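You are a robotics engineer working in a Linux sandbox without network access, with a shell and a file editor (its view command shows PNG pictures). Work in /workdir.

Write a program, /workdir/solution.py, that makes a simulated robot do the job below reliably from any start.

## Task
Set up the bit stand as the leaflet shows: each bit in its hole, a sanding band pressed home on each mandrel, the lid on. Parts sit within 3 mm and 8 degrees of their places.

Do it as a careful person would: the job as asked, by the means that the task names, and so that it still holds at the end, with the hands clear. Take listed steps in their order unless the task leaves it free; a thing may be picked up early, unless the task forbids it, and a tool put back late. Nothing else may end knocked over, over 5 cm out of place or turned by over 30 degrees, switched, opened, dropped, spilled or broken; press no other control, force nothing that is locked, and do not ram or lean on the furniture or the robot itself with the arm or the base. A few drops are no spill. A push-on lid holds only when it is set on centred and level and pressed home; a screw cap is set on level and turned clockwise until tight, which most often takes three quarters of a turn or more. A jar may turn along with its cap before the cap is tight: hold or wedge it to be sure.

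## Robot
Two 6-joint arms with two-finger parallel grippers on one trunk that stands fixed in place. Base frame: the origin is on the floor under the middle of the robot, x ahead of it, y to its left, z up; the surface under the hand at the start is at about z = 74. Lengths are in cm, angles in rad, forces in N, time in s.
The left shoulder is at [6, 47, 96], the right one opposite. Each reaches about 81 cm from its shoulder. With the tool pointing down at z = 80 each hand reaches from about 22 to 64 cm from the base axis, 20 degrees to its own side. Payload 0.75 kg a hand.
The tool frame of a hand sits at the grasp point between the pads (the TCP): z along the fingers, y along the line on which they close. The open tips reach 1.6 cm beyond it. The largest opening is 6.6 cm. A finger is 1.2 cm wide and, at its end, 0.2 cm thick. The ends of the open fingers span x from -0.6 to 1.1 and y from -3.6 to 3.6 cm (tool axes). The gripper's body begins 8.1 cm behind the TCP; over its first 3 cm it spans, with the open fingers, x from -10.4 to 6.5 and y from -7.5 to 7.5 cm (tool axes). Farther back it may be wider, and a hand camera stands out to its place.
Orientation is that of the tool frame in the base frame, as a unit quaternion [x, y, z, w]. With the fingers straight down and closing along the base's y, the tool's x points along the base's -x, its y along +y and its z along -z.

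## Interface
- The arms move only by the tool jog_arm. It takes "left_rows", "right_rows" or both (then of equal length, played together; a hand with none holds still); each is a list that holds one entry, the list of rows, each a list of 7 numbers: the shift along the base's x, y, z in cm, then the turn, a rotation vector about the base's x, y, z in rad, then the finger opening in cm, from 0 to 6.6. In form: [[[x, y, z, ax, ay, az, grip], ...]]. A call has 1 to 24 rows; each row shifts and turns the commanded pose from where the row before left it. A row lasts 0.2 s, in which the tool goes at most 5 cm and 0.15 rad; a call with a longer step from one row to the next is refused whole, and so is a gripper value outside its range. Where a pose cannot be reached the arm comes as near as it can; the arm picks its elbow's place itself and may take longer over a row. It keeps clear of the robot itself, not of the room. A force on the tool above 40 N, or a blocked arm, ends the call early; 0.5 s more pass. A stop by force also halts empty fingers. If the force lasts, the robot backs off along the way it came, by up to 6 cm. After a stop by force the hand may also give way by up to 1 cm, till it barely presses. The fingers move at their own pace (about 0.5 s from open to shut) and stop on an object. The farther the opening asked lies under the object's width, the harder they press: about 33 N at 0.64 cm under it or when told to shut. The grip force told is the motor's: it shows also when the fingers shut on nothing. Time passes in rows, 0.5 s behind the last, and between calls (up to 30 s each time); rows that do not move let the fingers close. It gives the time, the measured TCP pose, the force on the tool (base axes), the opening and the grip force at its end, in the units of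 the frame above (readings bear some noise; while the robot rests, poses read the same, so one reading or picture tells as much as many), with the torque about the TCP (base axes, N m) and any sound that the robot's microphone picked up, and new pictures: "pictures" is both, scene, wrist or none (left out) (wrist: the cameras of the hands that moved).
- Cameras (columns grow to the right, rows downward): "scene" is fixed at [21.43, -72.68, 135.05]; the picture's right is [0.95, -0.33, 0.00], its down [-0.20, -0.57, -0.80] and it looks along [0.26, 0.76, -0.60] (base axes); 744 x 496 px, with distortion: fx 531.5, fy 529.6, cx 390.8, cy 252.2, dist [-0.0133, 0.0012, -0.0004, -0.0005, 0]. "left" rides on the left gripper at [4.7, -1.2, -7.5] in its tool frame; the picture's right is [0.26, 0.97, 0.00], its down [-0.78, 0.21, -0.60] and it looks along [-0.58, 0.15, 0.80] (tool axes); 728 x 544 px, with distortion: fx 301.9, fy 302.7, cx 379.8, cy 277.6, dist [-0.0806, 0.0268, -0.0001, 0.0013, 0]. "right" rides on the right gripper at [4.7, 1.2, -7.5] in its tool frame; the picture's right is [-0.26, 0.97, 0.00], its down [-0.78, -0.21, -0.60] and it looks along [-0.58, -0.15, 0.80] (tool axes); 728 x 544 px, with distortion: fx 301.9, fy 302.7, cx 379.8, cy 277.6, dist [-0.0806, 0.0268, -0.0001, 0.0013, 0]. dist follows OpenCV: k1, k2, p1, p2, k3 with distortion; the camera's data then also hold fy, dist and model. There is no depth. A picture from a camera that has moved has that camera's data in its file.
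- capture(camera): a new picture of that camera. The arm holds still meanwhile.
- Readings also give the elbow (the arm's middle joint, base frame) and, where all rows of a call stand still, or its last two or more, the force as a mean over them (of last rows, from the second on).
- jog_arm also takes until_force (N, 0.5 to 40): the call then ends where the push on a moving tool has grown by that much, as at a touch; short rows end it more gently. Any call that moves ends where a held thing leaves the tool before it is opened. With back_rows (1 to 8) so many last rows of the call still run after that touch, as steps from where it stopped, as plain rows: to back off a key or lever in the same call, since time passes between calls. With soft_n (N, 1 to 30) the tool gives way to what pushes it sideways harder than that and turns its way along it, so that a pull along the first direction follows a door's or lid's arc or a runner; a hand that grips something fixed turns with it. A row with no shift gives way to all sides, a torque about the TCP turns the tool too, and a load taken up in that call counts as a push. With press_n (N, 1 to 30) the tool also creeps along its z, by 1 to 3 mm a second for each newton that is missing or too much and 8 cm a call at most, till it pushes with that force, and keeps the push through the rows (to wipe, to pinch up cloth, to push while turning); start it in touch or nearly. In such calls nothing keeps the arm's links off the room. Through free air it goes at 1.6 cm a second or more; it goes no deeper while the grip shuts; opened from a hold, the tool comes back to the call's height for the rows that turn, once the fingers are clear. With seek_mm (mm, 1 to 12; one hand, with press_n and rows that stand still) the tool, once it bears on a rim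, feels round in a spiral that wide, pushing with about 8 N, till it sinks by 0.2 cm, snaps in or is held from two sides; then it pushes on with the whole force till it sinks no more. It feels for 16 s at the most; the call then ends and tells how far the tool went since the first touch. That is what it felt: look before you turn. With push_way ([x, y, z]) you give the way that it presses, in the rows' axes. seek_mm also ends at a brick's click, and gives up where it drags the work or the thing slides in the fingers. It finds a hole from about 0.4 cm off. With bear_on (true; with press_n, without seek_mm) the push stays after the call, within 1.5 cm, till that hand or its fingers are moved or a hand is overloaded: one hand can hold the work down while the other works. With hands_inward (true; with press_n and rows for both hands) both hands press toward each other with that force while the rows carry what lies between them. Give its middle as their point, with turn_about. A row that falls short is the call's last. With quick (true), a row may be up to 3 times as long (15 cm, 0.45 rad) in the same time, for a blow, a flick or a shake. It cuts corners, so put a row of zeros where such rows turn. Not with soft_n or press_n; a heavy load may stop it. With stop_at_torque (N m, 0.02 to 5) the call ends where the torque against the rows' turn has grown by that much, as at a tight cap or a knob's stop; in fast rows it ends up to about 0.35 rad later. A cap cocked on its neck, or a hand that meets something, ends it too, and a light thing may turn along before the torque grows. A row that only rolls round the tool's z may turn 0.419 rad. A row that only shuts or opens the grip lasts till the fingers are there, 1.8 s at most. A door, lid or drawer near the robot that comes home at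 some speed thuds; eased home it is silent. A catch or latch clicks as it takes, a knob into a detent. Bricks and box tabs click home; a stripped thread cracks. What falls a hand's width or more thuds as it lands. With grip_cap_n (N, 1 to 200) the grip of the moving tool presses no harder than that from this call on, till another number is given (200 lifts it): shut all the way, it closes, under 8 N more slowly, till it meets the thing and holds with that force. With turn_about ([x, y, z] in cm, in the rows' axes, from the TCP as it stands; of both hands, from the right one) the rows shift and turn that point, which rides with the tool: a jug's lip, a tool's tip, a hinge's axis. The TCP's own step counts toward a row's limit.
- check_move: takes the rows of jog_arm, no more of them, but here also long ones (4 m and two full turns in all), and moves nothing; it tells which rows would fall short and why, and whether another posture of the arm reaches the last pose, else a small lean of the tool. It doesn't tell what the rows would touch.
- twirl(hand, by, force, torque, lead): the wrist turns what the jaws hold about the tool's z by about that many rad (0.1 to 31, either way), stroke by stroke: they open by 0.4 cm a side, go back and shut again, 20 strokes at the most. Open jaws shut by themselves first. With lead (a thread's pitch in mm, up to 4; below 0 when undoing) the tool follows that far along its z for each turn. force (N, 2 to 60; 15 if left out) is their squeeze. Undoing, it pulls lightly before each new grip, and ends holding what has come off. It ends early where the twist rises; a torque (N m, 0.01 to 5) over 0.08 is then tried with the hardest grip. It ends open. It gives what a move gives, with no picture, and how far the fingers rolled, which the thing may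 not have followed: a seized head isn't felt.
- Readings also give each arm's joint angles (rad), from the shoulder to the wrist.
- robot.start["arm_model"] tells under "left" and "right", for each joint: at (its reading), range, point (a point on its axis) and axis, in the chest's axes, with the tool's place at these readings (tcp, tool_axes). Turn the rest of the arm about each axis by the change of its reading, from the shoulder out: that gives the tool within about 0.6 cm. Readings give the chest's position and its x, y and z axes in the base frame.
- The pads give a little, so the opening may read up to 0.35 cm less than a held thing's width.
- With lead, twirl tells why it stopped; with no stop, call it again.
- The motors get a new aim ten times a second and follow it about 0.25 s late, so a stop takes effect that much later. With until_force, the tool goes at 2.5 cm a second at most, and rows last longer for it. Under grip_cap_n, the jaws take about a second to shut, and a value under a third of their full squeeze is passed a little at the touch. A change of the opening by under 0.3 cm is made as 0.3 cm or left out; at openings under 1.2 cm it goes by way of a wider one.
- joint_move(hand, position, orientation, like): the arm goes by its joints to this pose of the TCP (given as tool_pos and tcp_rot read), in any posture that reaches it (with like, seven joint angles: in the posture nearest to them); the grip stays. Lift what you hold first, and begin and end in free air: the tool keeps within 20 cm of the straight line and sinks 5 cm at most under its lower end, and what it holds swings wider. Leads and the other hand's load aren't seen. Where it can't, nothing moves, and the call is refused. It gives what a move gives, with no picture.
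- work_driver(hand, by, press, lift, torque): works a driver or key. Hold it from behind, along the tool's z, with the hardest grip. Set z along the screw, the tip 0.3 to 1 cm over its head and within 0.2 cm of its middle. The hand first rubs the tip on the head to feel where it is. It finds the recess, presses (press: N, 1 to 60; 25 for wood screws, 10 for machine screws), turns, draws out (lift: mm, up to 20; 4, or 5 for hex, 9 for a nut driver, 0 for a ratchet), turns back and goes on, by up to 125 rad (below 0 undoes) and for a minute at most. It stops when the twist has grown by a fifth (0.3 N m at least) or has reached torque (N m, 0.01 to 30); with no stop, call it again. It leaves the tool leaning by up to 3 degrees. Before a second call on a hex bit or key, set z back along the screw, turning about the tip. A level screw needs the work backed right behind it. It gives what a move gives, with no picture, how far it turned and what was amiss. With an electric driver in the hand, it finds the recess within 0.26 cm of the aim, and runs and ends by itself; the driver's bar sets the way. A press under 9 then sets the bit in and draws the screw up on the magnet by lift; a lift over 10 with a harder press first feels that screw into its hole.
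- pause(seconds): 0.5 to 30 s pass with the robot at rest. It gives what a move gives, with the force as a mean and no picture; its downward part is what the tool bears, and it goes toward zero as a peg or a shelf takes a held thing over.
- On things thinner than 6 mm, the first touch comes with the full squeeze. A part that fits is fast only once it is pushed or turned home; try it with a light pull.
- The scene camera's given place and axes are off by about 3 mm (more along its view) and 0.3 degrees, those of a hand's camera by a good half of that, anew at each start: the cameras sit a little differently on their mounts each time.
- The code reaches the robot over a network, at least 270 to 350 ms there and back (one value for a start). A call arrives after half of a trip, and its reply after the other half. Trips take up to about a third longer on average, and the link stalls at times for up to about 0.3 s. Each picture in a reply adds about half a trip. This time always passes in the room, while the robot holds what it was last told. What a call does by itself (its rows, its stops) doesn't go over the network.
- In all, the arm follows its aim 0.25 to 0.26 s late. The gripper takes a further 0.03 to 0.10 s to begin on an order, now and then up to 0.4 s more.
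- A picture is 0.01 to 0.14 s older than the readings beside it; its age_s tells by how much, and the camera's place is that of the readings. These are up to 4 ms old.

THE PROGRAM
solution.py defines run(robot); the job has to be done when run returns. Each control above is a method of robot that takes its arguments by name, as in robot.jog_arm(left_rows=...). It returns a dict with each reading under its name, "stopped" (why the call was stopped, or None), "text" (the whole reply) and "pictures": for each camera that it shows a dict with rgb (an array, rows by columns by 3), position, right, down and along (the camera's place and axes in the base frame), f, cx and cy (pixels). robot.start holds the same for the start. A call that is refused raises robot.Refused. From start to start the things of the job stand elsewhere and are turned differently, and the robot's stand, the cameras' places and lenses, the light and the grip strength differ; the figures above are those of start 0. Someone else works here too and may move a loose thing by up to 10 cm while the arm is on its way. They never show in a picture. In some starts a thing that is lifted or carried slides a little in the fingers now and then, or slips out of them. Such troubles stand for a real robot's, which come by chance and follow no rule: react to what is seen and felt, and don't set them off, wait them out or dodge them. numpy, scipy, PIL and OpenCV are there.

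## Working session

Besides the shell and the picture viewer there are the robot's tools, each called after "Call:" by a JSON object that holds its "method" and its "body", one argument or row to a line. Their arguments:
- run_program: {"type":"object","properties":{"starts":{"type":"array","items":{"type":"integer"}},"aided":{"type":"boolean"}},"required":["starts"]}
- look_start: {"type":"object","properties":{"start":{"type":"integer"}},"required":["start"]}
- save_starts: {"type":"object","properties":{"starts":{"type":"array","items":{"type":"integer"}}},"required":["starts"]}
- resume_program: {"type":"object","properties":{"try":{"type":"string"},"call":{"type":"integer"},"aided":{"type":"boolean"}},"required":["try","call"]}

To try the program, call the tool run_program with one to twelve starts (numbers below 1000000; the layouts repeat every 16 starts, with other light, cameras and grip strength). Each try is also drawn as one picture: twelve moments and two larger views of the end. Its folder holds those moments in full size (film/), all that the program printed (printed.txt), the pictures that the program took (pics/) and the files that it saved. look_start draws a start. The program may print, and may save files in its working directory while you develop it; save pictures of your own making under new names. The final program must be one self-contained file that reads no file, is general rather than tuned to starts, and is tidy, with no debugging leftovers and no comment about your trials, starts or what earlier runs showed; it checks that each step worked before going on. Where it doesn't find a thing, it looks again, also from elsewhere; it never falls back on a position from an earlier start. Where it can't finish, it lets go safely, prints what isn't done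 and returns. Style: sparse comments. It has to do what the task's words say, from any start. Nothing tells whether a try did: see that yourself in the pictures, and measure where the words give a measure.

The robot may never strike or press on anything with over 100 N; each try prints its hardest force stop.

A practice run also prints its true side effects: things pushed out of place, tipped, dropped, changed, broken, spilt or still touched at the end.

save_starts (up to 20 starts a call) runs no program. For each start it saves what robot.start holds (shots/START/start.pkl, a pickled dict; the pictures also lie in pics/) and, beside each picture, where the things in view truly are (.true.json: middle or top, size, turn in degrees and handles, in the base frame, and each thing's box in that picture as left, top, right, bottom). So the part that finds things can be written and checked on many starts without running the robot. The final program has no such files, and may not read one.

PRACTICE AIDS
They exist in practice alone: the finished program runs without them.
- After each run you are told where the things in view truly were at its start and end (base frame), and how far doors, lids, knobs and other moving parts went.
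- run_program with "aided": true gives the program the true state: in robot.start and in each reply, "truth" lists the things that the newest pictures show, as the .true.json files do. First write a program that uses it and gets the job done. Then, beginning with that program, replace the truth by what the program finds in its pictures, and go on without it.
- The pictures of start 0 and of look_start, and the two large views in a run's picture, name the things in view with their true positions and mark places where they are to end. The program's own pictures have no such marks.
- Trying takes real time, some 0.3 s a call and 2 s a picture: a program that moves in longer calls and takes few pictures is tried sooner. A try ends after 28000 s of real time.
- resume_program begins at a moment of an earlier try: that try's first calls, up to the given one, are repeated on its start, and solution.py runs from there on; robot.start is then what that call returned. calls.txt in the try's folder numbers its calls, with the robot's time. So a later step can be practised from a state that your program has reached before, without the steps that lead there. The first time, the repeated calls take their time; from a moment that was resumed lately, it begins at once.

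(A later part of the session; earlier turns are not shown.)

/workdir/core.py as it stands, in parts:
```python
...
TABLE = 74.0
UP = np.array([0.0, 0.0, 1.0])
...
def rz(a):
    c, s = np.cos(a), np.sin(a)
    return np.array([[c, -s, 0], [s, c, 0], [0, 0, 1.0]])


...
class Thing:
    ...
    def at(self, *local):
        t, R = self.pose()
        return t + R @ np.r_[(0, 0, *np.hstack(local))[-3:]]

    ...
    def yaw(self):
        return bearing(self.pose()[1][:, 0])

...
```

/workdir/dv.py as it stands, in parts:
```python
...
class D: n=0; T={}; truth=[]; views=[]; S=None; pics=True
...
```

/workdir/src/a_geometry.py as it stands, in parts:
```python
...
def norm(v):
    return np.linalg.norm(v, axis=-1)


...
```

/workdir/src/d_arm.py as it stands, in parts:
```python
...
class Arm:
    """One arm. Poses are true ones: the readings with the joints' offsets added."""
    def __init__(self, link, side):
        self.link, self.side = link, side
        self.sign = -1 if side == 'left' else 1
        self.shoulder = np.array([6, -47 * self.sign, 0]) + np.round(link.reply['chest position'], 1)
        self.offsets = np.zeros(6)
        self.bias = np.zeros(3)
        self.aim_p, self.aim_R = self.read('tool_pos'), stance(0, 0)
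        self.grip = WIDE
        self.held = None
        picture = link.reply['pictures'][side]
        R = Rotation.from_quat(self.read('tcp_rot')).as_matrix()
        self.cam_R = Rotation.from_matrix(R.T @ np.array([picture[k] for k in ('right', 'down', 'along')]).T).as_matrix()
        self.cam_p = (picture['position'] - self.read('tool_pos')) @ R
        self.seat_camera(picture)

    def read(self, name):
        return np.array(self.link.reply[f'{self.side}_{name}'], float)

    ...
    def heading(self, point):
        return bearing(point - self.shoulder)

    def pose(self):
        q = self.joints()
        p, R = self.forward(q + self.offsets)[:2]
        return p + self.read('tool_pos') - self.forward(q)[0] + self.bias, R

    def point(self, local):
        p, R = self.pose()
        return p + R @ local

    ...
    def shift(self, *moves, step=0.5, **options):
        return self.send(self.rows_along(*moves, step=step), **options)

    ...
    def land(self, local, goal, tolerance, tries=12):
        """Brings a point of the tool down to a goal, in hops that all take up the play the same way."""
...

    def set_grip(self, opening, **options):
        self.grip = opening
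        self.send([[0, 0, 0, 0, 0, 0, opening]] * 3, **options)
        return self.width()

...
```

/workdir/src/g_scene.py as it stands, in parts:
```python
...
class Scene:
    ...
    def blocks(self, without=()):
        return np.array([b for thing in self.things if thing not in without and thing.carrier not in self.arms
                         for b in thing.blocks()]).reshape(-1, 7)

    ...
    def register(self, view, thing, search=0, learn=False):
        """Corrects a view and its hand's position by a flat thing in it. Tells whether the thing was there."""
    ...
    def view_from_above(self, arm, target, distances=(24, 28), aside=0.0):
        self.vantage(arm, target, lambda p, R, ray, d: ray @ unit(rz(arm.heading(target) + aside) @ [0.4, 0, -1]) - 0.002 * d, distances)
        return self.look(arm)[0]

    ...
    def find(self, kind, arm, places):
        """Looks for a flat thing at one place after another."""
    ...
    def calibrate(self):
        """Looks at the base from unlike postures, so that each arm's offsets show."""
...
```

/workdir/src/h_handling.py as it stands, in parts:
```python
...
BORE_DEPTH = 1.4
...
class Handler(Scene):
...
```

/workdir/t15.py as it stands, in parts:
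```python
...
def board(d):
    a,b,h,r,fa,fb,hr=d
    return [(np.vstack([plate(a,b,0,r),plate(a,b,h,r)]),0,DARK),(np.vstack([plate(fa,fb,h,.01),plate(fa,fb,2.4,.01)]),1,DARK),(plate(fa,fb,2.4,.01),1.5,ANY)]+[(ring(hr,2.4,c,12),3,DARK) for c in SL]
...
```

```bash
cd /workdir && cat src/g_*.py src/h_*.py
```

```text
# ---------------------------------------------------------------- looking and moving about

SPOTS = [(364, 130), (220, 120), (510, 120)]


def beyond_wall(points):
    """How far points reach into the leaflet's place at the back of the table."""
    return np.where(np.abs(points[:, 1] - 5) < 27, points[:, 0] - FAR - 0.3 * (points[:, 2] - TABLE), -10)


class Scene:
    def __init__(self, robot):
        self.link = Link(robot)
        self.arms = self.left, self.right = Arm(self.link, 'left'), Arm(self.link, 'right')
        self.calibration = Calibration(self.arms)
        self.things = []
        self.base = self.board = self.tray = self.lid = None

    def other(self, arm):
        return self.right if arm is self.left else self.left

    def blocks(self, without=()):
        return np.array([b for thing in self.things if thing not in without and thing.carrier not in self.arms
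                         for b in thing.blocks()]).reshape(-1, 7)

    @staticmethod
    def gaps(points, blocks):
        """Sideways and upward distances of points from blocks."""
        d = points[:, None, :2] - blocks[:, :2]
        x = np.abs(d[..., 0] * blocks[:, 2] + d[..., 1] * blocks[:, 3]) - blocks[:, 4]
        y = np.abs(d[..., 1] * blocks[:, 2] - d[..., 0] * blocks[:, 3]) - blocks[:, 5]
        side = np.hypot(np.maximum(x, 0), np.maximum(y, 0)) + np.minimum(np.maximum(x, y), 0)
        return side, points[:, None, 2] - blocks[:, 6]

    def room(self, p, R, opening, blocks):
        """The room that a hand at a pose has to spare."""
        points, need = hand_cloud(round(opening, 1))
        points = points @ R.T + p
        room = np.minimum(points[:, 2] - TABLE + 0.3, -beyond_wall(points)) - need
        low = points[:, 2] < TABLE + 12
        if low.any() and len(blocks):
            room[low] = np.minimum(room[low], np.maximum(*self.gaps(points[low], blocks)).min(1) - need[low])
        return room.min()

    @staticmethod
    def cloud(arm, p, R, opening=None):
        points = hand_cloud(round(arm.grip if opening is None else opening, 1))[0]
        if arm.held and opening is None:
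            points = np.vstack([points, arm.held.shape(UP).V[::3] @ arm.held.R.T + arm.held.t])
        return points @ R.T + p

    def park(self, arm):
        self.travel(arm, np.array([27, -32 * arm.sign, 99.0]), stance(0.4 * arm.sign, 0.1), polite=False)

    def travel(self, arm, p, R, polite=True):
        """Goes up, across by the joints and down again to a pose, clear of the things and the other hand."""
        q0, q1 = arm.inverse(arm.aim_p, arm.aim_R), arm.command(p, R)
        end, end_R = arm.forward(q1)[:2]
        n = int(max(norm(end - arm.aim_p) / 2.5, np.abs(q1 - q0).max() / 0.09)) + 2
        shares = (1 - np.cos(np.pi * np.arange(n + 1) / n)) / 4 + np.arange(n + 1) / n / 2
        blocks, poses, heights = self.blocks(), [], []
        theirs = cKDTree(self.cloud(self.other(arm), *self.other(arm).pose()))
        for share in shares:
            q = q0 + share * (q1 - q0)
            points = self.cloud(arm, *arm.forward(q + arm.offsets)[:2])
            side, over = self.gaps(points, blocks)
            lowest = min(np.where(side < 2, over, 99).min(initial=99), points[:, 2].min() - TABLE)
            via, via_R = arm.forward(q)[:2]
            rise = max(3.0 - lowest, 0, arm.aim_p[2] + share * (end[2] + 2.5 - arm.aim_p[2]) - via[2])
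            via[0] -= max(0, beyond_wall(points + rise * UP).max())
            poses.append((via, via_R))
            heights.append(via[2] + rise)
            if polite and theirs.query(points[::2] + rise * UP)[0].min() < 3:
                self.park(self.other(arm))
                return self.travel(arm, p, R, False)
        for k, (via, _) in enumerate(poses):
            via[2] = max(h - 0.7 * max(abs(j - k) - 1, 0) for j, h in enumerate(heights))
        steps = int((poses[-1][0][2] - end[2]) / 1.5) + 1
        down = [(poses[-1][0] + (end - poses[-1][0]) * k / steps, end_R) for k in range(steps + 1)]
        arm.bias = np.zeros(3)
        stopped = arm.send(arm.rows_through(poses[:1] + poses + down))
        if stopped:
            raise Trouble(f'the {arm.side} arm was stopped on its way: {stopped}')
        at, at_R = arm.pose()
        if norm(at - p) > 2.2 or norm(rotvec(at_R @ R.T)) > 0.12:
            arm.aim_p, arm.aim_R = arm.aim_p + at - p, at_R @ R.T @ arm.aim_R
            if polite is None:
                raise Trouble(f'the {arm.side} arm does not get there')
            self.travel(arm, p, R, None)

    def look(self, *arms):
        """A view from each of these hands, with both hands masked out."""
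        views = []
        for arm, picture in zip(arms, self.link.pictures(arms)):
            arm.bias = np.zeros(3)
            view = View(picture, *arm.camera(*arm.pose()), arm.gain)
            view.arm = arm
            for one in self.arms:
                p, R = one.pose()
                shape = Shape(finger_pieces(one.width())) if one is arm else hand_shape(one.width())
                view.cover(shape, shape.V @ R.T + p, 2 if one is arm else 3, view.hidden)
            views.append(view)
        return views

    def clear_of(self, view, thing):
        """The view with all that stands in front of a thing masked out."""
        if thing.kind in FOOTPRINT:
            return view.masked([t for t in self.things if t.kind not in FOOTPRINT])
        far = norm(thing.at(1) - view.o)
        return view.masked([t for t in self.things if t is not thing and t.kind not in FOOTPRINT
                            and norm(t.at(1) - view.o) < far])

    def register(self, view, thing, search=0, learn=False):
        """Corrects a view and its hand's position by a flat thing in it. Tells whether the thing was there."""
        loose = len([s for s in self.calibration.sights if s.arm is view.arm]) < 4
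        sight = Sight(self.clear_of(view, thing), thing, search, (1, 0.05) if loose else (0.4, 0.02) if search else (0.15, 0.005))
        if not sight.good():
            return False
        if learn:
            self.calibration.add(view.arm, sight)
        t, R = thing.pose()
        view.R, view.o = R @ sight.R.T @ view.R, R @ sight.R.T @ (view.o - sight.t) + t
        arm = view.arm
        arm.bias = arm.bias + view.o + view.R @ arm.cam_R.T @ (TIP - arm.cam_p) - arm.point(TIP)
        return True

    def viewpoints(self, arm, target, distances, over=(False,)):
        """Reachable poses that show a point beside the fingers, each with its line of sight and distance."""
        for turned, tilt, flip in itertools.product(np.arange(-0.9, 0.91, 0.225), np.arange(0, 1.1, 0.15), over):
            R = stance(arm.heading(target) + turned, tilt, flip)
            for ray, distance in itertools.product(arm.lens.rays(SPOTS) @ R.T, distances):
                p = target - distance * ray - R @ arm.cam_p
                if ray[2] < -0.35 and arm.ease(p, R) > 0.5:
                    yield p, R, ray, distance

    def vantage(self, arm, target, merit, distances=(22, 26), over=(False,), avoid=None):
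        """Goes to the free viewpoint of most merit. The other hand stays, or will be, at the points to avoid."""
        blocks, theirs = self.blocks(), None if avoid is None else cKDTree(avoid)
        for p, R, ray, distance in sorted(self.viewpoints(arm, target, distances, over), key=lambda c: -merit(*c)):
            if self.room(p, R, arm.grip, blocks) < 2:
                continue
            if theirs is None or (theirs.query(self.cloud(arm, p, R))[0].min() > 3.5
                                  and theirs.query(target - np.arange(3, distance)[:, None] * ray)[0].min() > 1.2):
                return self.travel(arm, p, R)
        raise Trouble(f'the {arm.side} hand finds no place to look from')

    def view_from_above(self, arm, target, distances=(24, 28), aside=0.0):
        self.vantage(arm, target, lambda p, R, ray, d: ray @ unit(rz(arm.heading(target) + aside) @ [0.4, 0, -1]) - 0.002 * d, distances)
        return self.look(arm)[0]

    def identify(self, view, kind):
        """A sight of the base, the board or the tray, wherever it is in the view."""
        sights = [Sight(view, guess, 24, (1, 0.05)) for guess in find_flat(view, kind)]
        if kind == 'base':
            sights = [s for s in sights if label_shown(view, s.t, s.R) > 0.08]
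        sights = [s for s in sights if s.good() and abs(s.t[2] - TABLE) < 3.5 and s.R[2, 2] > 0.98]
        return max(sights, key=lambda s: s.score, default=None)

    def find(self, kind, arm, places):
        """Looks for a flat thing at one place after another."""
        for k, place in enumerate(places):
            view = self.view_from_above(arm, np.array([*place, TABLE + 1.5]), (27, 32), 0.6 * (k % 3 - 1) * (k > 0))
            sight = self.identify(view.masked([a.held for a in self.arms if a.held]), kind)
            if sight:
                if getattr(self, kind) is None:
                    setattr(self, kind, sight.thing)
                    self.things.append(sight.thing)
                thing = sight.thing = getattr(self, kind)
                if kind != 'base' and np.cos(thing.yaw() - bearing(sight.R[:, 0])) < 0:
                    sight.R, sight.cover = sight.R @ rz(np.pi), sight.cover
                self.calibration.add(arm, sight)
                return thing
        raise Trouble(f'the {kind} is not to be seen')

    def refind(self, thing, arm):
        return self.find(thing.kind, arm, thing.at(0)[:2] + np.array([(0, 0), (-4, 8), (-4, -8), (4, 0), (-8, 0)]))

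    def calibrate(self):
        """Looks at the base from unlike postures, so that each arm's offsets show."""
        self.park(self.right)
        self.find('base', self.left, [(50, 7), (48, 16), (48, -3), (54, 7), (40, 7)])
        self.refind(self.base, self.right)
        for arm, count in ((self.right, 3), (self.left, 7), (self.right, 4)):
            for _ in range(count):
                used = np.array([s.q + arm.offsets for s in self.calibration.sights if s.arm is arm])
                novelty = lambda p, R, ray, d: (norm((arm.inverse(p, R) - used) * [2, 1, 1, 1, 1, 0.4]).min()
                                                - 0.02 * d - 3 * max(ray[2] + 0.65, 0))
                self.vantage(arm, self.base.at(2), novelty, (19, 24) if len(used) > 2 else (25,), (False, True))
                if not self.register(self.look(arm)[0], self.base, 40 if len(used) < 4 else 16, True):
                    self.refind(self.base, arm)


# ---------------------------------------------------------------- picking and placing

GRIP_HEIGHT = {'mandrel': 3.1, 'flame': 3.1, 'carbide': 3.15, 'polisher': 2.9, 'brush': 3.5}
LENGTH = {'mandrel': 4.0, 'flame': 4.2, 'carbide': 4.1, 'polisher': 4.3, 'brush': 4.22, 'band': BAND_LENGTH, 'lid': 5.8}
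BORE_DEPTH = 1.4


class Grasp:
    """A tool orientation, and a point of the thing (its own axes) that a point of the tool is to meet."""

    def __init__(self, arm, thing, R, on_thing, on_tool, opening, cost):
        self.arm, self.thing, self.R, self.opening, self.cost = arm, thing, R, opening, cost
        self.on_thing, self.on_tool = np.array(on_thing, float), np.array(on_tool, float)

    def p(self):
        return self.thing.at(self.on_thing) - self.R @ self.on_tool

    def in_hand(self):
        t, R = self.thing.pose()
        return (t - self.p()) @ self.R, self.R.T @ R


class Handler(Scene):
    def grasps(self, arm, thing):
        out = arm.heading(thing.at(0))
        if thing.axis()[2] > 0.7:
            for turned, tilt in itertools.product(np.arange(-1.05, 1.06, 0.15), np.arange(0.2, 1.0, 0.08)):
                yield Grasp(arm, thing, stance(out + turned, tilt), GRIP_HEIGHT[thing.kind] * UP, [0.42, 0, 1.55], 2.0,
                            0.2 * abs(turned) + 0.6 * abs(tilt - 0.5))

    def placings(self, arm, thing, t, R, goal):
        """Hand poses that stand a thing, held at t and R, on a goal; each with its cost."""
        for flip in (1, -1) if thing.kind == 'band' else (1,):
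            S = swing(flip * R[:, 2], UP)
            foot = t + (flip < 0) * BAND_LENGTH * R[:, 2]
            if S[2, 2] < -0.3:
                for turned in np.arange(-0.9, 0.91, 0.15):
                    tool = rz(arm.heading(goal) + turned - bearing(S[:, 2])) @ S
                    ease = arm.ease(goal - tool @ foot, tool)
                    if ease > 0:
                        yield 1 - ease + 0.25 * abs(turned), goal - tool @ foot, tool

    def best_placing(self, arm, thing, t, R, goal, blocks):
        for cost, p, tool in sorted(self.placings(arm, thing, t, R, goal), key=lambda c: c[0]):
            if self.room(p, tool, 1.6, blocks) > 0:
                return cost, p, tool
        return None

    def plan(self, thing, goal, arms):
        """The cheapest grasp that one hand can both take and set down on the goal."""
        blocks, best, known = self.blocks([thing]), (np.inf, None), {}
        options = [(g.cost + 1 - ease, g) for arm in arms for g in self.grasps(arm, thing)
                   for ease in [min(arm.ease(g.p() + h * UP, g.R) for h in (0, 4))] if ease > 0]
        for cost, grasp in sorted(options, key=lambda c: c[0]):
            if cost < best[0] and self.room(grasp.p(), grasp.R, grasp.opening, blocks) > 0:
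                t, R = grasp.in_hand()
                key = grasp.arm, *np.round(R[:, 2], 1)
                if key not in known:
                    known[key] = self.best_placing(grasp.arm, thing, t, R, goal, blocks)
                if known[key] and cost + known[key][0] < best[0]:
                    grasp.placing = known[key][1:]
                    best = cost + known[key][0], grasp
        return best[1]

    def sight_before_grasp(self, grasp, search):
        arm, thing = grasp.arm, grasp.thing
        view = self.look(arm)[0]
        if thing.carrier and not self.register(view, thing.carrier, search, search > 0):
            raise Trouble(f'the {thing.carrier} has moved')
        if search and thing.refine([self.clear_of(view, thing)], [0.03, 0.03, 0.01, 0.03, 0.03, 0], 0.7) < 0.15:
            raise Trouble(f'the {thing} is not where it was')

    def pick(self, grasp):
        arm, thing = grasp.arm, grasp.thing
        arm.grip = grasp.opening
        self.travel(arm, grasp.p() + 4.5 * UP, grasp.R)
        self.sight_before_grasp(grasp, 14)
        over = thing.at(LENGTH[thing.kind])[2] + 0.4 - thing.at(grasp.on_thing)[2]
        arm.land(grasp.on_tool, thing.at(grasp.on_thing) + over * UP, 0.15)
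        self.sight_before_grasp(grasp, 0)
        arm.land(grasp.on_tool, thing.at(grasp.on_thing) + over * UP, 0.08)
        arm.shift((thing.at(grasp.on_thing) - arm.point(grasp.on_tool)) * UP)
        arm.land(grasp.on_tool, thing.at(grasp.on_thing), 0.12, 3)
        arm.set_grip(0, grip_cap_n=12)
        arm.set_grip(0)
        width = arm.set_grip(0, grip_cap_n=200)
        if width < 0.2:
            arm.set_grip(grasp.opening)
            arm.lift(3)
            raise Trouble(f'the fingers missed the {thing}')
        thing.put(*thing.pose(), arm)
        thing.t[1] -= (thing.t + thing.R @ grasp.on_thing)[1]
        thing.sunk, arm.held = 0.0, thing
        arm.lift(2.5)

    def watch(self, arm, p, R, point):
        """Brings the other hand's camera to where it sees, from the side, what a hand does at a point."""
        avoid = np.vstack([self.cloud(arm, p + h * UP, R, 1.6) for h in (0, 4, 8)])
        self.vantage(self.other(arm), point, lambda p, S, ray, d: abs(ray @ R[:, 1]) - 0.025 * d - 3 * max(0.5 + ray[2], 0),
                     (19, 21, 23, 26, 30), avoid=avoid)

    def inspect(self, arm, search=0):
        """Measures the held thing against the base with both cameras."""
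        views = [v for v in self.look(arm, self.other(arm)) if self.register(v, self.base, search)]
        if len(views) < 2:
            raise Trouble('the base is not where it was')
        thing = arm.held
        views = [self.clear_of(v, thing) for v in views]
        return thing.refine(views, [0.15, 0.05, 0.15, 0.06, 0.1, 0.06], GRIP_HEIGHT[thing.kind], arm.pose()[1],
                            (8, 6, 4, 3, 2, 1.5) if search else (4, 3, 2, 1.5))

    def insert(self, arm, hole):
        thing = arm.held
        mouth = lambda: self.base.at(hole, DECK)
        _, p, R = self.best_placing(arm, thing, thing.t, thing.R, mouth(), self.blocks())
        self.travel(arm, p + 2.5 * UP, R)
        self.inspect(arm, 12)
        for _ in range(6):
            if thing.axis()[2] < np.cos(0.03):
                arm.swivel(swing(thing.axis(), UP), thing.t)
            arm.land(thing.t, mouth() + 0.5 * UP, 0.15)
            self.inspect(arm)
            if thing.axis()[2] < np.cos(0.05):
                continue
            arm.land(thing.t, mouth() + 0.3 * UP, 0.05)
            arm.shift(-(thing.at(0) - mouth() + 0.4)[2] * UP, step=0.25)
            self.inspect(arm)
            off = thing.at(0) - mouth()
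            if off[2] < -0.15 and norm(off[:2]) < 0.12:
                break
            arm.lift(0.8)
        else:
            raise Trouble(f'the {thing} does not go into its hole')
        arm.shift(-(off[2] + BORE_DEPTH - 0.4) * UP, step=0.25)
        thing.sunk = 0.8
        self.inspect(arm)
        arm.set_grip(1.6)
        arm.held, thing.sunk = None, BORE_DEPTH
        thing.put(mouth() - BORE_DEPTH * UP, np.eye(3), self.base)
        arm.lift(2.5)
```

```bash
cd /workdir && cat dv.py dev.py exp5.py exp6.py solution.py show.py build.py; cat shots/0/pics/*scene*.true.json | head -c 3000; ls shots/0 shots/0/pics
```

```text
"""dev helpers: tracing of core"""
import core, dbg, cv2, numpy as np, time, pickle
from core import *
np.set_printoptions(precision=2,suppress=True,linewidth=200)
class D: n=0; T={}; truth=[]; views=[]; S=None; pics=True
def save(im,name):
    D.n+=1
    if D.pics: cv2.imwrite(f'd{D.n:03d}_{name}.jpg',im,[cv2.IMWRITE_JPEG_QUALITY,90])
def wrapm(cls,name,after):
    f=getattr(cls,name)
    def g(*a,**k):
        r=f(*a,**k); after(r,*a,**k); return r
    setattr(cls,name,g)
def upd(r,link,**k):
    t=link.reply.get('truth')
    if t and k.get('pictures'):
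        D.truth=t
        for x in t: D.T[x['name']]=x
wrapm(Link,'jog',upd)
def near(p,r=3): return [(t['name'],t['centre'],t['tilt'],t['yaw']) for t in D.truth if np.linalg.norm(np.array(t['centre'][:2])-p[:2])<r and t['size'][0]<2]
def shade(view):
    v=copy.copy(view); v.rgb=view.rgb*np.where(view.hidden[...,None]>0,[.8,.8,1.15],1); return v
def refined(r,thing,views,*a,**k):
    arm=thing.carrier if isinstance(thing.carrier,Arm) else None
    print('   refine',thing,'%.2f'%r,'axis',thing.axis(),'t',thing.t, ('R',thing.R[:,2],'w',arm.width(),'F',arm.read('contact_force')) if arm else '','#%d'%(D.n+1))
    box=int(np.clip(LENGTH.get(thing.kind,4)*20,40,80)) if thing.kind!='lid' else 280
    save(np.hstack([dbg.draw(shade(v),[thing.model(v.o)],box,240/box,rot=True) for v in views]),str(thing).replace(' ','_'))
wrapm(Thing,'refine',refined)
def landed(r,arm,local,goal,*a,**k): print('   land',r,(arm.point(local)-goal)*10,'calls',len(arm.link.robot.log)-D.calls)
_land=Arm.land
def land(arm,*a,**k): D.calls=len(arm.link.robot.log); return _land(arm,*a,**k)
Arm.land=land; wrapm(Arm,'land',landed)
def reg(r,S,view,thing,*a,**k):
    if not r: print(' NOT registered',view.arm.side,thing); save(dbg.draw(shade(view),[thing.model(view.o)],None,1,rot=True),'unreg')
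    elif D.verbose: print('   reg',view.arm.side,thing,'bias',view.arm.bias*10)
D.verbose=False
wrapm(Scene,'register',reg)
wrapm(Arm,'set_grip',lambda r,arm,o,**k:print('   grip',o,k,r,arm.read('grasp_force')))
def stopd(r,link,**k):
    if r: print('   STOP',r)
    if 'heard' in link.reply['text'] or 'sound' in link.reply['text']: print('   SOUND',[l for l in link.reply['text'].split('\n') if 'heard' in l or 'sound' in l])
wrapm(Link,'jog',stopd)
import numpy as np, pickle
from kin import *
class Log:
    def __init__(s,robot): s.r=robot; s.log=[('start',{},robot.start,None)]; s.start=robot.start; s.Refused=robot.Refused; s.tag=None
    def __getattr__(s,n):
        def f(**kw):
            r=getattr(s.r,n)(**kw); s.log.append((n,kw,r,s.tag)); return r
        return f
    def save(s): pickle.dump(s.log,open('log.pkl','wb'))
class Arm:
    def __init__(s,robot,h):
        s.robot=robot; s.h=h; s.k=Kin(h,robot.start['chest position']); s.r=robot.start
        s.p=np.array(s.r[h+'_tool_pos']); s.R=Rot.from_quat(s.r[h+'_tcp_rot']).as_matrix(); s.grip=6.6
        s.qc=s.k.ik(s.p,s.R)
    def q(s): return np.delete(s.r[s.h+'_joint angles'],2)
    def path(s,qs,tag=None,**kw):
        rows=[]
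        for q in qs:
            p,R=s.k.fk(q); rows.append([*map(float,p-s.p),*map(float,Rot.from_matrix(R@s.R.T).as_rotvec()),s.grip]); s.p,s.R=p,R
        s.qc=np.array(qs[-1]); s.robot.tag=(s.h,s.qc.copy(),tag)
        while rows:
            k=dict(kw) if len(rows)<=24 else {}
            s.r=s.robot.jog_arm(**{s.h+'_rows':[rows[:24]]},**k); rows=rows[24:]
            if s.r['stopped']: print('STOP',s.r['stopped'])
        return s.r
    def goq(s,q,n=None,**kw):
        p,R=s.k.fk(q)
        n=n or int(max(np.linalg.norm(p-s.p)/2.5,np.linalg.norm(Rot.from_matrix(R@s.R.T).as_rotvec())/0.1,np.abs(q-s.qc).max()/0.1))+1
        return s.path([s.qc+(q-s.qc)*(i+1)/n for i in range(n)],**kw)
    def go(s,p,R,**kw): return s.goq(s.k.ik(np.array(p,float),R),**kw)
from dv import *
NAMES={'band mandrel':'mandrel','ceramic flame bit':'flame','carbide barrel bit':'carbide','silicone polisher bit':'polisher','nylon brush bit':'brush'}
def setup(robot):
    S=Handler(robot); S.calibrate()
    S.find('tray',S.right,[(50,-25),(48,-15),(48,-35)])
    S.find('board',S.left,[(51,31),(48,22),(48,40)])
    for t in D.truth:
        if t['name'] in NAMES:
            s=min(SLOTS,key=lambda s:norm(S.board.at(s,0)[:2]-t['centre'][:2]))
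            b=Thing(NAMES[t['name']],S.board.at(s,1.0),carrier=S.board); b.sunk=1.4; S.things.append(b)
    return S
def run(robot):
    S=setup(robot); D.verbose=True
    for kind,hole in [('mandrel',h) for h in BACK_ROW[:2]]+list(zip(BIT_ORDER,FRONT_ROW)):
        print('=====',kind,len(robot.log))
        b=[t for t in S.things if t.kind==kind and t.carrier is S.board][0]
        g=S.plan(b,S.base.at(hole,DECK),[S.left]); print('pick q',S.left.inverse(g.p(),g.R),'place q',S.left.inverse(*g.placing),'tilt %.2f'%np.arccos(-g.R[2,2]))
        S.watch(g.arm,*g.placing,S.base.at(hole,DECK+1))
        S.pick(g); S.insert(g.arm,hole)
        S.look(S.left,S.right); print('TRUTH',near(S.base.at(hole,DECK)),S.base.at(hole,DECK),D.T['bit board']['centre'],D.T['bit stand base']['centre'])
from core import *
import pickle
np.set_printoptions(precision=2,suppress=True,linewidth=200)
def run(robot):
    S=Scene(robot); L=S.left; S.park(S.right); rng=np.random.default_rng(1); D={}
    for P,O,f in ((np.array([48,2,82.]),(-.0,.4,False),np.array([1.6,0,4.3])),(np.array([50,2,84.]),(.3,.75,True),np.array([-.2,0,2.1]))):
        h=L.heading(P); R=stance(h+O[0],O[1],O[2]); F=rz(h)
        S.travel(L,P+UP*2-R@f,R)
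        for rep in range(7):
            for mode in 'ABCDE':
                g=P+rng.uniform(-.2,.2,3); n0=len(robot.log)
                L.land(f,g,.05); n=len(robot.log)-n0; tr=[(L.point(f)-g)@F]
                back={'A':[0,0,0],'B':[0,.13,0],'C':[.12,.13,0],'D':[.06,.13,0],'E':[.06,.13,0]}[mode]
                for k in range(5):
                    d=np.array([0,0,-.15])+np.array(back)*(k==0)
                    if mode in 'DE': d[:2]-=tr[-1][:2]*(.5 if mode=='D' else 1.)
                    L.shift(F@d); tr.append((L.point(f)-g)@F)
                D.setdefault((O[2],mode),[]).append(np.array(tr)*10); D.setdefault((O[2],'n'),[]).append(n)
    pickle.dump(D,open('D.pkl','wb'))
import sys, traceback; sys.path.append('/workdir')
from dev import Log
import exp6 as exp
def run(robot):
    robot=Log(robot); out=sys.stdout; sys.stdout=open('out.txt','w',buffering=1)
    try: exp.run(robot)
    except Exception: traceback.print_exc(file=sys.stdout)
    finally: robot.save(); sys.stdout.close(); sys.stdout=out
import sys,glob
from mont import mont
run=sys.argv[1]; run=sorted(glob.glob('runs/*'+run+'*'))[-1]
f=[glob.glob(f'{run}/d{int(n):03d}_*')[0] for n in sys.argv[2].split(',')]
mont(f,'v/a.png',cols=int(sys.argv[3]) if len(sys.argv)>3 else 2,scale=float(sys.argv[4]) if len(sys.argv)>4 else 1)
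import glob,sys
files=sorted(glob.glob('/workdir/src/[a-z]_*.py'))
open('/workdir/core.py','w').write(''.join(open(f).read() for f in files).rstrip()+'\n')
{"time_s": 0.0, "things": [{"name": "bit stand base", "centre": [51.6, 4.8, 75.3], "size": [16.0, 9.2, 2.6], "yaw": 120.0, "tilt": 0, "foot_top_z": [74.0, 76.6], "box": [363, 218, 457, 278]}, {"name": "ceramic flame bit", "centre": [51.1, 24.9, 77.1], "size": [0.6, 0.6, 4.2], "yaw": -92.0, "tilt": 0, "foot_top_z": [75.0, 79.2], "box": [373, 180, 375, 192]}, {"name": "carbide barrel bit", "centre": [47.3, 32.2, 77.0], "size": [0.7, 0.7, 4.1], "yaw": -92.0, "tilt": 0, "foot_top_z": [75.0, 79.1], "box": [347, 167, 351, 179]}, {"name": "silicone polisher bit", "centre": [46.9, 21.5, 77.2], "size": [0.9, 0.9, 4.3], "yaw": -92.0, "tilt": 2, "foot_top_z": [75.0, 79.3], "box": [358, 190, 363, 203]}, {"name": "nylon brush bit", "centre": [51.1, 28.5, 77.1], "size": [1.0, 1.0, 4.2], "yaw": -92.0, "tilt": 2, "foot_top_z": [75.0, 79.3], "box": [367, 172, 372, 184]}, {"name": "band mandrel", "centre": [47.2, 28.6, 77.0], "size": [0.8, 0.8, 4.0], "yaw": -92.0, "tilt": 0, "foot_top_z": [75.0, 79.0], "box": [351, 175, 355, 187]}, {"name": "band mandrel", "centre": [47.1, 25.0, 77.0], "size": [0.8, 0.8, 4.0], "yaw": -92.0, "tilt": 0, "foot_top_z": [75.0, 79.0], "box": [355, 183, 358, 194]}, {"name": "band mandrel", "centre": [51.3, 32.1, 77.0], "size": [0.8, 0.8, 4.0], "yaw": -92.0, "tilt": 0, "foot_top_z": [75.0, 79.0], "box": [364, 166, 368, 177]}, {"name": "band mandrel", "centre": [50.9, 21.3, 77.0], "size": [0.8, 0.8, 4.0], "yaw": -92.0, "tilt": 0, "foot_top_z": [75.0, 79.0], "box": [377, 189, 381, 200]}, {"name": "bit stand lid", "centre": [49.9, -31.1, 77.7], "size": [15.1, 8.3, 5.8], "yaw": -84.0, "tilt": 0, "foot_top_z": [74.8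, 80.6], "box": [437, 328, 547, 442]}, {"name": "brown sanding band", "centre": [47.4, -9.2, 74.4], "size": [0.8, 0.8, 1.3], "yaw": -19.0, "tilt": 90, "foot_top_z": [74.0, 74.8], "box": [412, 295, 417, 303]}, {"name": "yellow sanding band", "centre": [56.0, -18.5, 74.4], "size": [0.8, 0.8, 1.3], "yaw": 22.0, "tilt": 90, "foot_top_z": [74.0, 74.8], "box": [479, 319, 489, 328]}, {"name": "pink sanding band", "centre": [39.5, -38.1, 75.2], "size": [0.8, 0.8, 1.3], "yaw": 148.0, "tilt": 90, "foot_top_z": [74.8, 75.6], "box": [434, 446, 442, 458]}, {"name": "blue sanding band", "centre": [63.1, -10.9, 74.4], "size": [0.8, 0.8, 1.3], "yaw": -5.0, "tilt": 90, "foot_top_z": [74.0, 74.8], "box": [497, 282, 504, 290]}, {"name": "bit board", "centre": [49.1, 26.8, 75.2], "size": [18.0, 11.0, 2.4], "yaw": -92.0, "tilt": 0, "foot_top_z": [74.0, 76.4], "box": [336, 172, 398, 222]}, {"name": "band board", "centre": [46.9, -31.4, 74.6], "size": [19.0, 17.0, 1.2], "yaw": -84.0, "tilt": 0, "foot_top_z": [74.0, 75.2], "box": [387, 336, 558, 479]}]}shots/0:
pics
start.pkl

shots/0/pics:
000_left.json
000_left.png
000_left.true.json
000_right.json
000_right.png
000_right.true.json
000_scene.json
000_scene.png
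000_scene.true.json
```

View /workdir/start0/pics/000_scene.png

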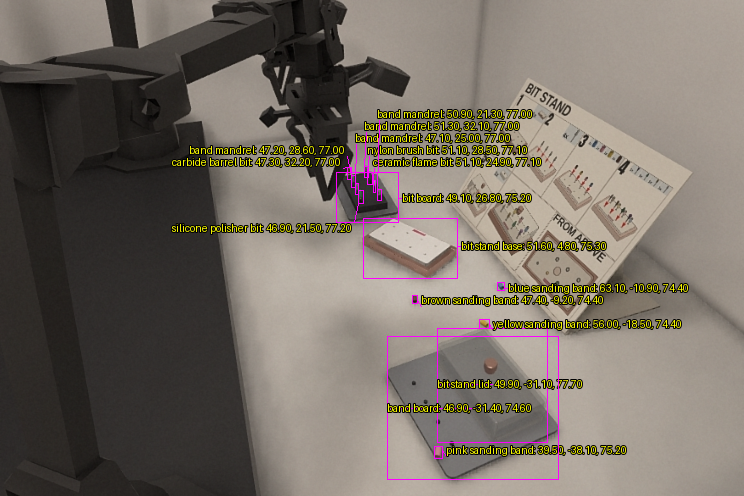

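```bash
cd /workdir && cat dbg.py mont.py zoom.py data.py plot.py; ls runs | tail -20; ls runs/020_start14 | head -80
```

```text
import cv2, numpy as np
def draw(view,items,box=None,s=3,gamma=0.7,edges=False,rot=False):
    """items: list of (shape,V)"""
    h,w=view.hidden.shape
    P=[view.outline(sh,V,3.0) for sh,V in items]
    if box is None: box=(0,0,w,h)
    elif np.isscalar(box):
        c=np.mean([view.pix(V).mean(0) for sh,V in items],0); box=[int(v) for v in (c[0]-box,c[1]-box,c[0]+box,c[1]+box)]
    x0,y0,x1,y1=box
    M=np.array([[s,0,-x0*s+(s-1)/2],[0,s,-y0*s+(s-1)/2]],float)
    im=cv2.warpAffine((255*np.clip(view.rgb/255,0,1)**gamma).astype(np.uint8)[:,:,::-1],M,(int((x1-x0)*s),int((y1-y0)*s)),flags=cv2.INTER_CUBIC)
    for i,j,t,p,n,wv in P:
        if not len(p): continue
        sh,c=view.edges(p,n,wv,2)
        for q,a,b,nn in zip(p,sh,c,n):
            cv2.circle(im,tuple(np.rint((M@[*q,1])*8).astype(int).tolist()),7,(0,255,0) if b>0.3 and abs(a)<0.8 else (0,0,255),-1,cv2.LINE_AA,3)
    return im[::-1,::-1].copy() if rot else im
import cv2, numpy as np, sys
def mont(files, out, cols=2, crop=None, scale=1, rot=False, label=True):
    ims=[]
    for f in files:
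        im=cv2.imread(f) if isinstance(f,str) else f
        if crop: im=im[crop[1]:crop[3],crop[0]:crop[2]]
        if rot: im=im[::-1,::-1]
        im=cv2.resize(im,None,fx=scale,fy=scale,interpolation=cv2.INTER_CUBIC if scale>=1 else cv2.INTER_AREA)
        if label and isinstance(f,str): cv2.putText(im,f.split('/')[-1][:-4],(3,14),0,0.45,(0,255,255),1)
        ims.append(im)
    h=max(i.shape[0] for i in ims); w=max(i.shape[1] for i in ims)
    rows=(len(ims)+cols-1)//cols
    M=np.zeros((rows*h,cols*w,3),np.uint8)
    for k,im in enumerate(ims):
        M[k//cols*h:k//cols*h+im.shape[0],k%cols*w:k%cols*w+im.shape[1]]=im
    cv2.imwrite(out,M)
import cv2, numpy as np
def zoom(f,box,s=6,gamma=0.6,grid=10):
    im=cv2.imread(f) if isinstance(f,str) else f
    x0,y0,x1,y1=box
    c=im[max(y0,0):y1,max(x0,0):x1]; x0=max(x0,0); y0=max(y0,0)
    c=(255*(c/255.)**gamma).astype(np.uint8)
    c=cv2.resize(c,None,fx=s,fy=s,interpolation=cv2.INTER_CUBIC)
    if grid:
      for x in range(-(-x0//grid)*grid,x1,grid):
        X=int((x-x0+.5)*s); cv2.line(c,(X,0),(X,5),(0,255,255),1)
        if x%(2*grid)==0: cv2.putText(c,str(x),(X-12,18),0,0.4,(0,255,255),1)
      for y in range(-(-y0//grid)*grid,y1,grid):
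        Y=int((y-y0+.5)*s); cv2.line(c,(0,Y),(5,Y),(0,255,255),1)
        if y%(2*grid)==0: cv2.putText(c,str(y),(7,Y+4),0,0.4,(0,255,255),1)
    return c
from vis import *
from kin import Kin
import pickle
np.set_printoptions(precision=3,suppress=True,linewidth=200)
def finger(w):
    wedge=np.array([[.85,0,1.58],[-.14,0,1.53],[.85,.18,1.58],[-.14,.18,1.53],[-2.73,.72,-5.57],[-2.73,2.9,-5.57],[2.05,.7,-4.57],[2.05,2.91,-4.57]])
    boss=np.vstack([ring(1.28,y,(1.45,-5.04),16)[:,[0,2,1]] for y in (.81,2.65)])
    block=np.array([[x,y,z] for x in(-2.3,2.7) for y in (0.8,2.6) for z in(-5.6,-7.0)])
    return [(V+[0,w/2,0])*[1,s,1] for s in(-1,1) for V in (wedge,boss,block)]
FING=Shape([(V,0,DARK) for V in finger(0)])
def mount0(h):
    s=-1 if h=='left' else 1
    return Rot.from_euler('ZYX',[90+14.9*s,0,-36.67],degrees=True).as_matrix(),np.array([4.72,1.25*s,-7.5])
def calib(pic,h,w):
    R,o=mount0(h); v=View(pic,R,o); v.hidden[440:]=1; v.hidden[:,:150]=1; v.hidden[:,-120:]=1
    V=np.vstack(finger(w))
    sh=Shape([(P,0,DARK) for P in finger(w)[::3]])
    x,sc,C,n=fit([v],sh,lambda x:(sh.V-o-x[:3])@turn(x[3:])+o,[.2]*3+[.003]*3,reaches=(20,14,9,5,3,2,2))
    return turn(x[3:])@R,o+x[:3],sc,x
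def load(run):
    log=pickle.load(open(f'runs/{run}/log.pkl','rb')); st=log[0][2]
    M={h:calib(st['pictures'][h],h,st[h+'_grip_width']) for h in ('left','right')}
    out=[]; T={t['name']:t for t in st.get('truth') or []}
    for n,kw,r,tag in log[1:]:
        for h,p in (r.get('pictures') or {}).items():
            if h=='scene': continue
            k=Kin(h,st['chest position']); q=np.delete(r[h+'_joint angles'],2); P,R=k.fk(q)
            v=View(p,R@M[h][0],P+R@M[h][1]); v.hidden=v.cover(FING,np.vstack(finger(r[h+'_grip_width']))@R.T+P)
            v.h,v.q,v.k,v.r,v.tag,v.M,v.P,v.Rt=h,q,k,r,tag,M[h],P,R
            v.truth=r.get('truth') or []
            T=dict(T); T.update({t['name']:t for t in v.truth}); v.T=T
            out.append(v)
    return out
if __name__=='__main__':
    X=[]
    for s in range(16):
        st=pickle.load(open(f'shots/{s}/start.pkl','rb'))
        for h in ('left','right'):
            R,o,sc,x=calib(st['pictures'][h],h,st[h+'_grip_width']); X.append(x); print(s,h,round(sc,2),x)
    X=np.array(X); print(X[::2].mean(0),X[1::2].mean(0),X.std(0))
import cv2, numpy as np
COL=[(200,0,0),(0,130,0),(0,0,220),(0,140,220),(180,0,180),(120,120,0),(0,0,0)]
def panel(series,title='',w=520,h=330,line=True):
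    im=np.full((h,w,3),255,np.uint8); X=np.concatenate([np.asarray(s[0],float) for s in series]); Y=np.concatenate([np.asarray(s[1],float) for s in series])
    x0,x1,y0,y1=X.min(),X.max()+1e-9,Y.min(),Y.max()+1e-9
    f=lambda x,y:(int(45+(x-x0)/(x1-x0)*(w-60)),int(h-25-(y-y0)/(y1-y0)*(h-45)))
    def ticks(a,b):
        s=10**np.floor(np.log10((b-a)/3)); s*=[m for m in (1,2,5,10) if (b-a)/(s*m)<9][0]; return np.arange(np.ceil(a/s)*s,b,s)
    for t in ticks(x0,x1): cv2.line(im,f(t,y0),f(t,y1),(225,225,225)); cv2.putText(im,'%g'%round(t,6),(f(t,y0)[0]-10,h-8),0,.38,0)
    for t in ticks(y0,y1): cv2.line(im,f(x0,t),f(x1,t),(225,225,225)); cv2.putText(im,'%g'%round(t,6),(2,f(x0,t)[1]+4),0,.38,0)
    for k,(x,y) in enumerate(series):
        P=[f(a,b) for a,b in zip(x,y)]
        for p in P: cv2.circle(im,p,2,COL[k%7],-1)
        if line:
            for p,q in zip(P,P[1:]): cv2.line(im,p,q,COL[k%7],1,cv2.LINE_AA)
    cv2.putText(im,title,(50,13),0,.45,0); return im
005_start13
006_start13
007_start0
008_start13
009_start13
010_start13
011_start1
011_start14
011_start4
012_start13
014_start14
015_start14
016_start13
017_start13
018_start1
018_start13
019_start3
020_start14
021_start1
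021_start14
calls.txt
d001_mandrel.jpg
d002_mandrel.jpg
d003_mandrel.jpg
d004_mandrel.jpg
d005_mandrel.jpg
d006_mandrel.jpg
d007_mandrel.jpg
d008_mandrel.jpg
d009_mandrel.jpg
d010_mandrel.jpg
d011_mandrel.jpg
d012_mandrel.jpg
d013_mandrel.jpg
d014_mandrel.jpg
d015_mandrel.jpg
d016_mandrel.jpg
d017_mandrel.jpg
d018_mandrel.jpg
d019_mandrel.jpg
d020_mandrel.jpg
d021_mandrel.jpg
d022_mandrel.jpg
d023_mandrel.jpg
film
film.png
log.pkl
out.txt
pics
printed.txt
solution.py
```

```bash
cd /workdir && python - <<'E'
import re
s=open('src/d_arm.py').read()
s=s.replace('''    def set_grip(self''','''    def sink(self, local, goal, force=5.0, landed=True, step=0.15):
        """Steps a point of the tool straight down to a goal. Tells whether it got there before the push grew by force."""
        lead = rz(self.heading(goal)) @ [0.06, 0.13, 0] * landed
        if landed:
            self.free = self.read('contact_force')[2]
        for k in range(40):
            miss = goal - self.point(local)
            if miss[2] > -0.04:
                return True
            if self.push() > force or self.shift(lead * (k == 0) + [*np.clip(0.5 * miss[:2], -0.1, 0.1), max(-step, miss[2] - 0.05)]):
                break
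        return False

    def push(self):
        return self.read('contact_force')[2] - self.free

    def set_grip(self''')
s=s.replace("        self.held = None\n","        self.held = None\n        self.free = 0.0\n")
open('src/d_arm.py','w').write(s)
s=open('src/h_handling.py').read()
s=s.replace("BORE_DEPTH = 1.4","BORE_DEPTH = 1.6")
s=s.replace('''        arm.land(grasp.on_tool, thing.at(grasp.on_thing) + over * UP, 0.08)
        arm.shift((thing.at(grasp.on_thing) - arm.point(grasp.on_tool)) * UP)
        arm.land(grasp.on_tool, thing.at(grasp.on_thing), 0.12, 3)
''','''        arm.sink(grasp.on_tool, thing.at(grasp.on_thing), step=0.25)
''')
s=s.replace('''            arm.land(thing.t, mouth() + 0.3 * UP, 0.05)
            arm.shift(-(thing.at(0) - mouth() + 0.4)[2] * UP, step=0.25)
''','''            arm.land(thing.t, mouth() + 0.4 * UP, 0.08)
            arm.sink(thing.t, mouth() - 0.5 * UP)
''')
s=s.replace("off[2] < -0.15 and norm(off[:2]) < 0.12","off[2] < -0.25 and norm(off[:2]) < 0.15")
s=s.replace('''        arm.shift(-(off[2] + BORE_DEPTH - 0.4) * UP, step=0.25)
''','''        arm.sink(thing.t, mouth() - (BORE_DEPTH - 0.4) * UP, 8, False)
''')
open('src/h_handling.py','w').write(s)
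s=open('src/g_scene.py').read()
s=s.replace('''        return np.array([b for thing in self.things if thing not in without and thing.carrier not in self.arms
                         for b in thing.blocks()]).reshape(-1, 7)''','''        unknown = [] if self.lid else [[50, -25, 1, 0, 20, 20, TABLE + 7]]
        return np.array(unknown + [b for thing in self.things if thing not in without and thing.carrier not in self.arms
                                   for b in thing.blocks()]).reshape(-1, 7)''')
open('src/g_scene.py','w').write(s)
s=open('dv.py').read()
s+='''
_sink=Arm.sink
def sink(arm,local,goal,*a,**k):
    n=len(arm.link.robot.log); r=_sink(arm,local,goal,*a,**k)
    print('   sink',r,(arm.point(local)-goal)*10,'push %.1f'%arm.push(),'calls',len(arm.link.robot.log)-n); return r
Arm.sink=sink
'''
open('dv.py','w').write(s)
E
python build.py
cat > exp7.py <<'E'
from dv import *
def run(robot):
    S=Handler(robot); S.calibrate(); V=[]
    def keep(v):
        v=copy.copy(v); v.side=v.arm.side; v.arm=None; v.rgb=v.rgb.astype(np.float16); v.truth=D.truth; V.append(v)
    for arm,t,a,d in [(S.right,(48,-24),0,(30,34)),(S.right,(50,-26),.7,(24,28)),(S.right,(46,-30),-.7,(24,28)),(S.right,(44,-4),0,(28,32)),(S.left,(42,10),0,(28,32)),(S.left,(51,31),0,(24,28))]:
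        keep(S.view_from_above(arm,np.array([*t,TABLE+1.5]),d,a))
    S.find('board',S.left,[(51,31),(48,22),(48,40)])
    for a in (-.5,.5):
        v=S.view_from_above(S.left,S.board.at(3),(17,20),a); S.register(v,S.board,14,True); keep(v)
    S.find('tray',S.right,[(50,-25),(48,-15),(48,-35)])
    P={k:getattr(S,k).pose() for k in ('base','board','tray')}
    for k,n in (('base','bit stand base'),('board','bit board'),('tray','band board')): print(k,P[k][0][:2]-D.T[n]['centre'][:2],'%.1f'%(np.degrees(getattr(S,k).yaw())-D.T[n]['yaw']))
    pickle.dump((V,P),open('views.pkl','wb'))
E
sed -i 's/import exp6 as exp/import exp7 as exp/' solution.py
```

```text
(no output)
```

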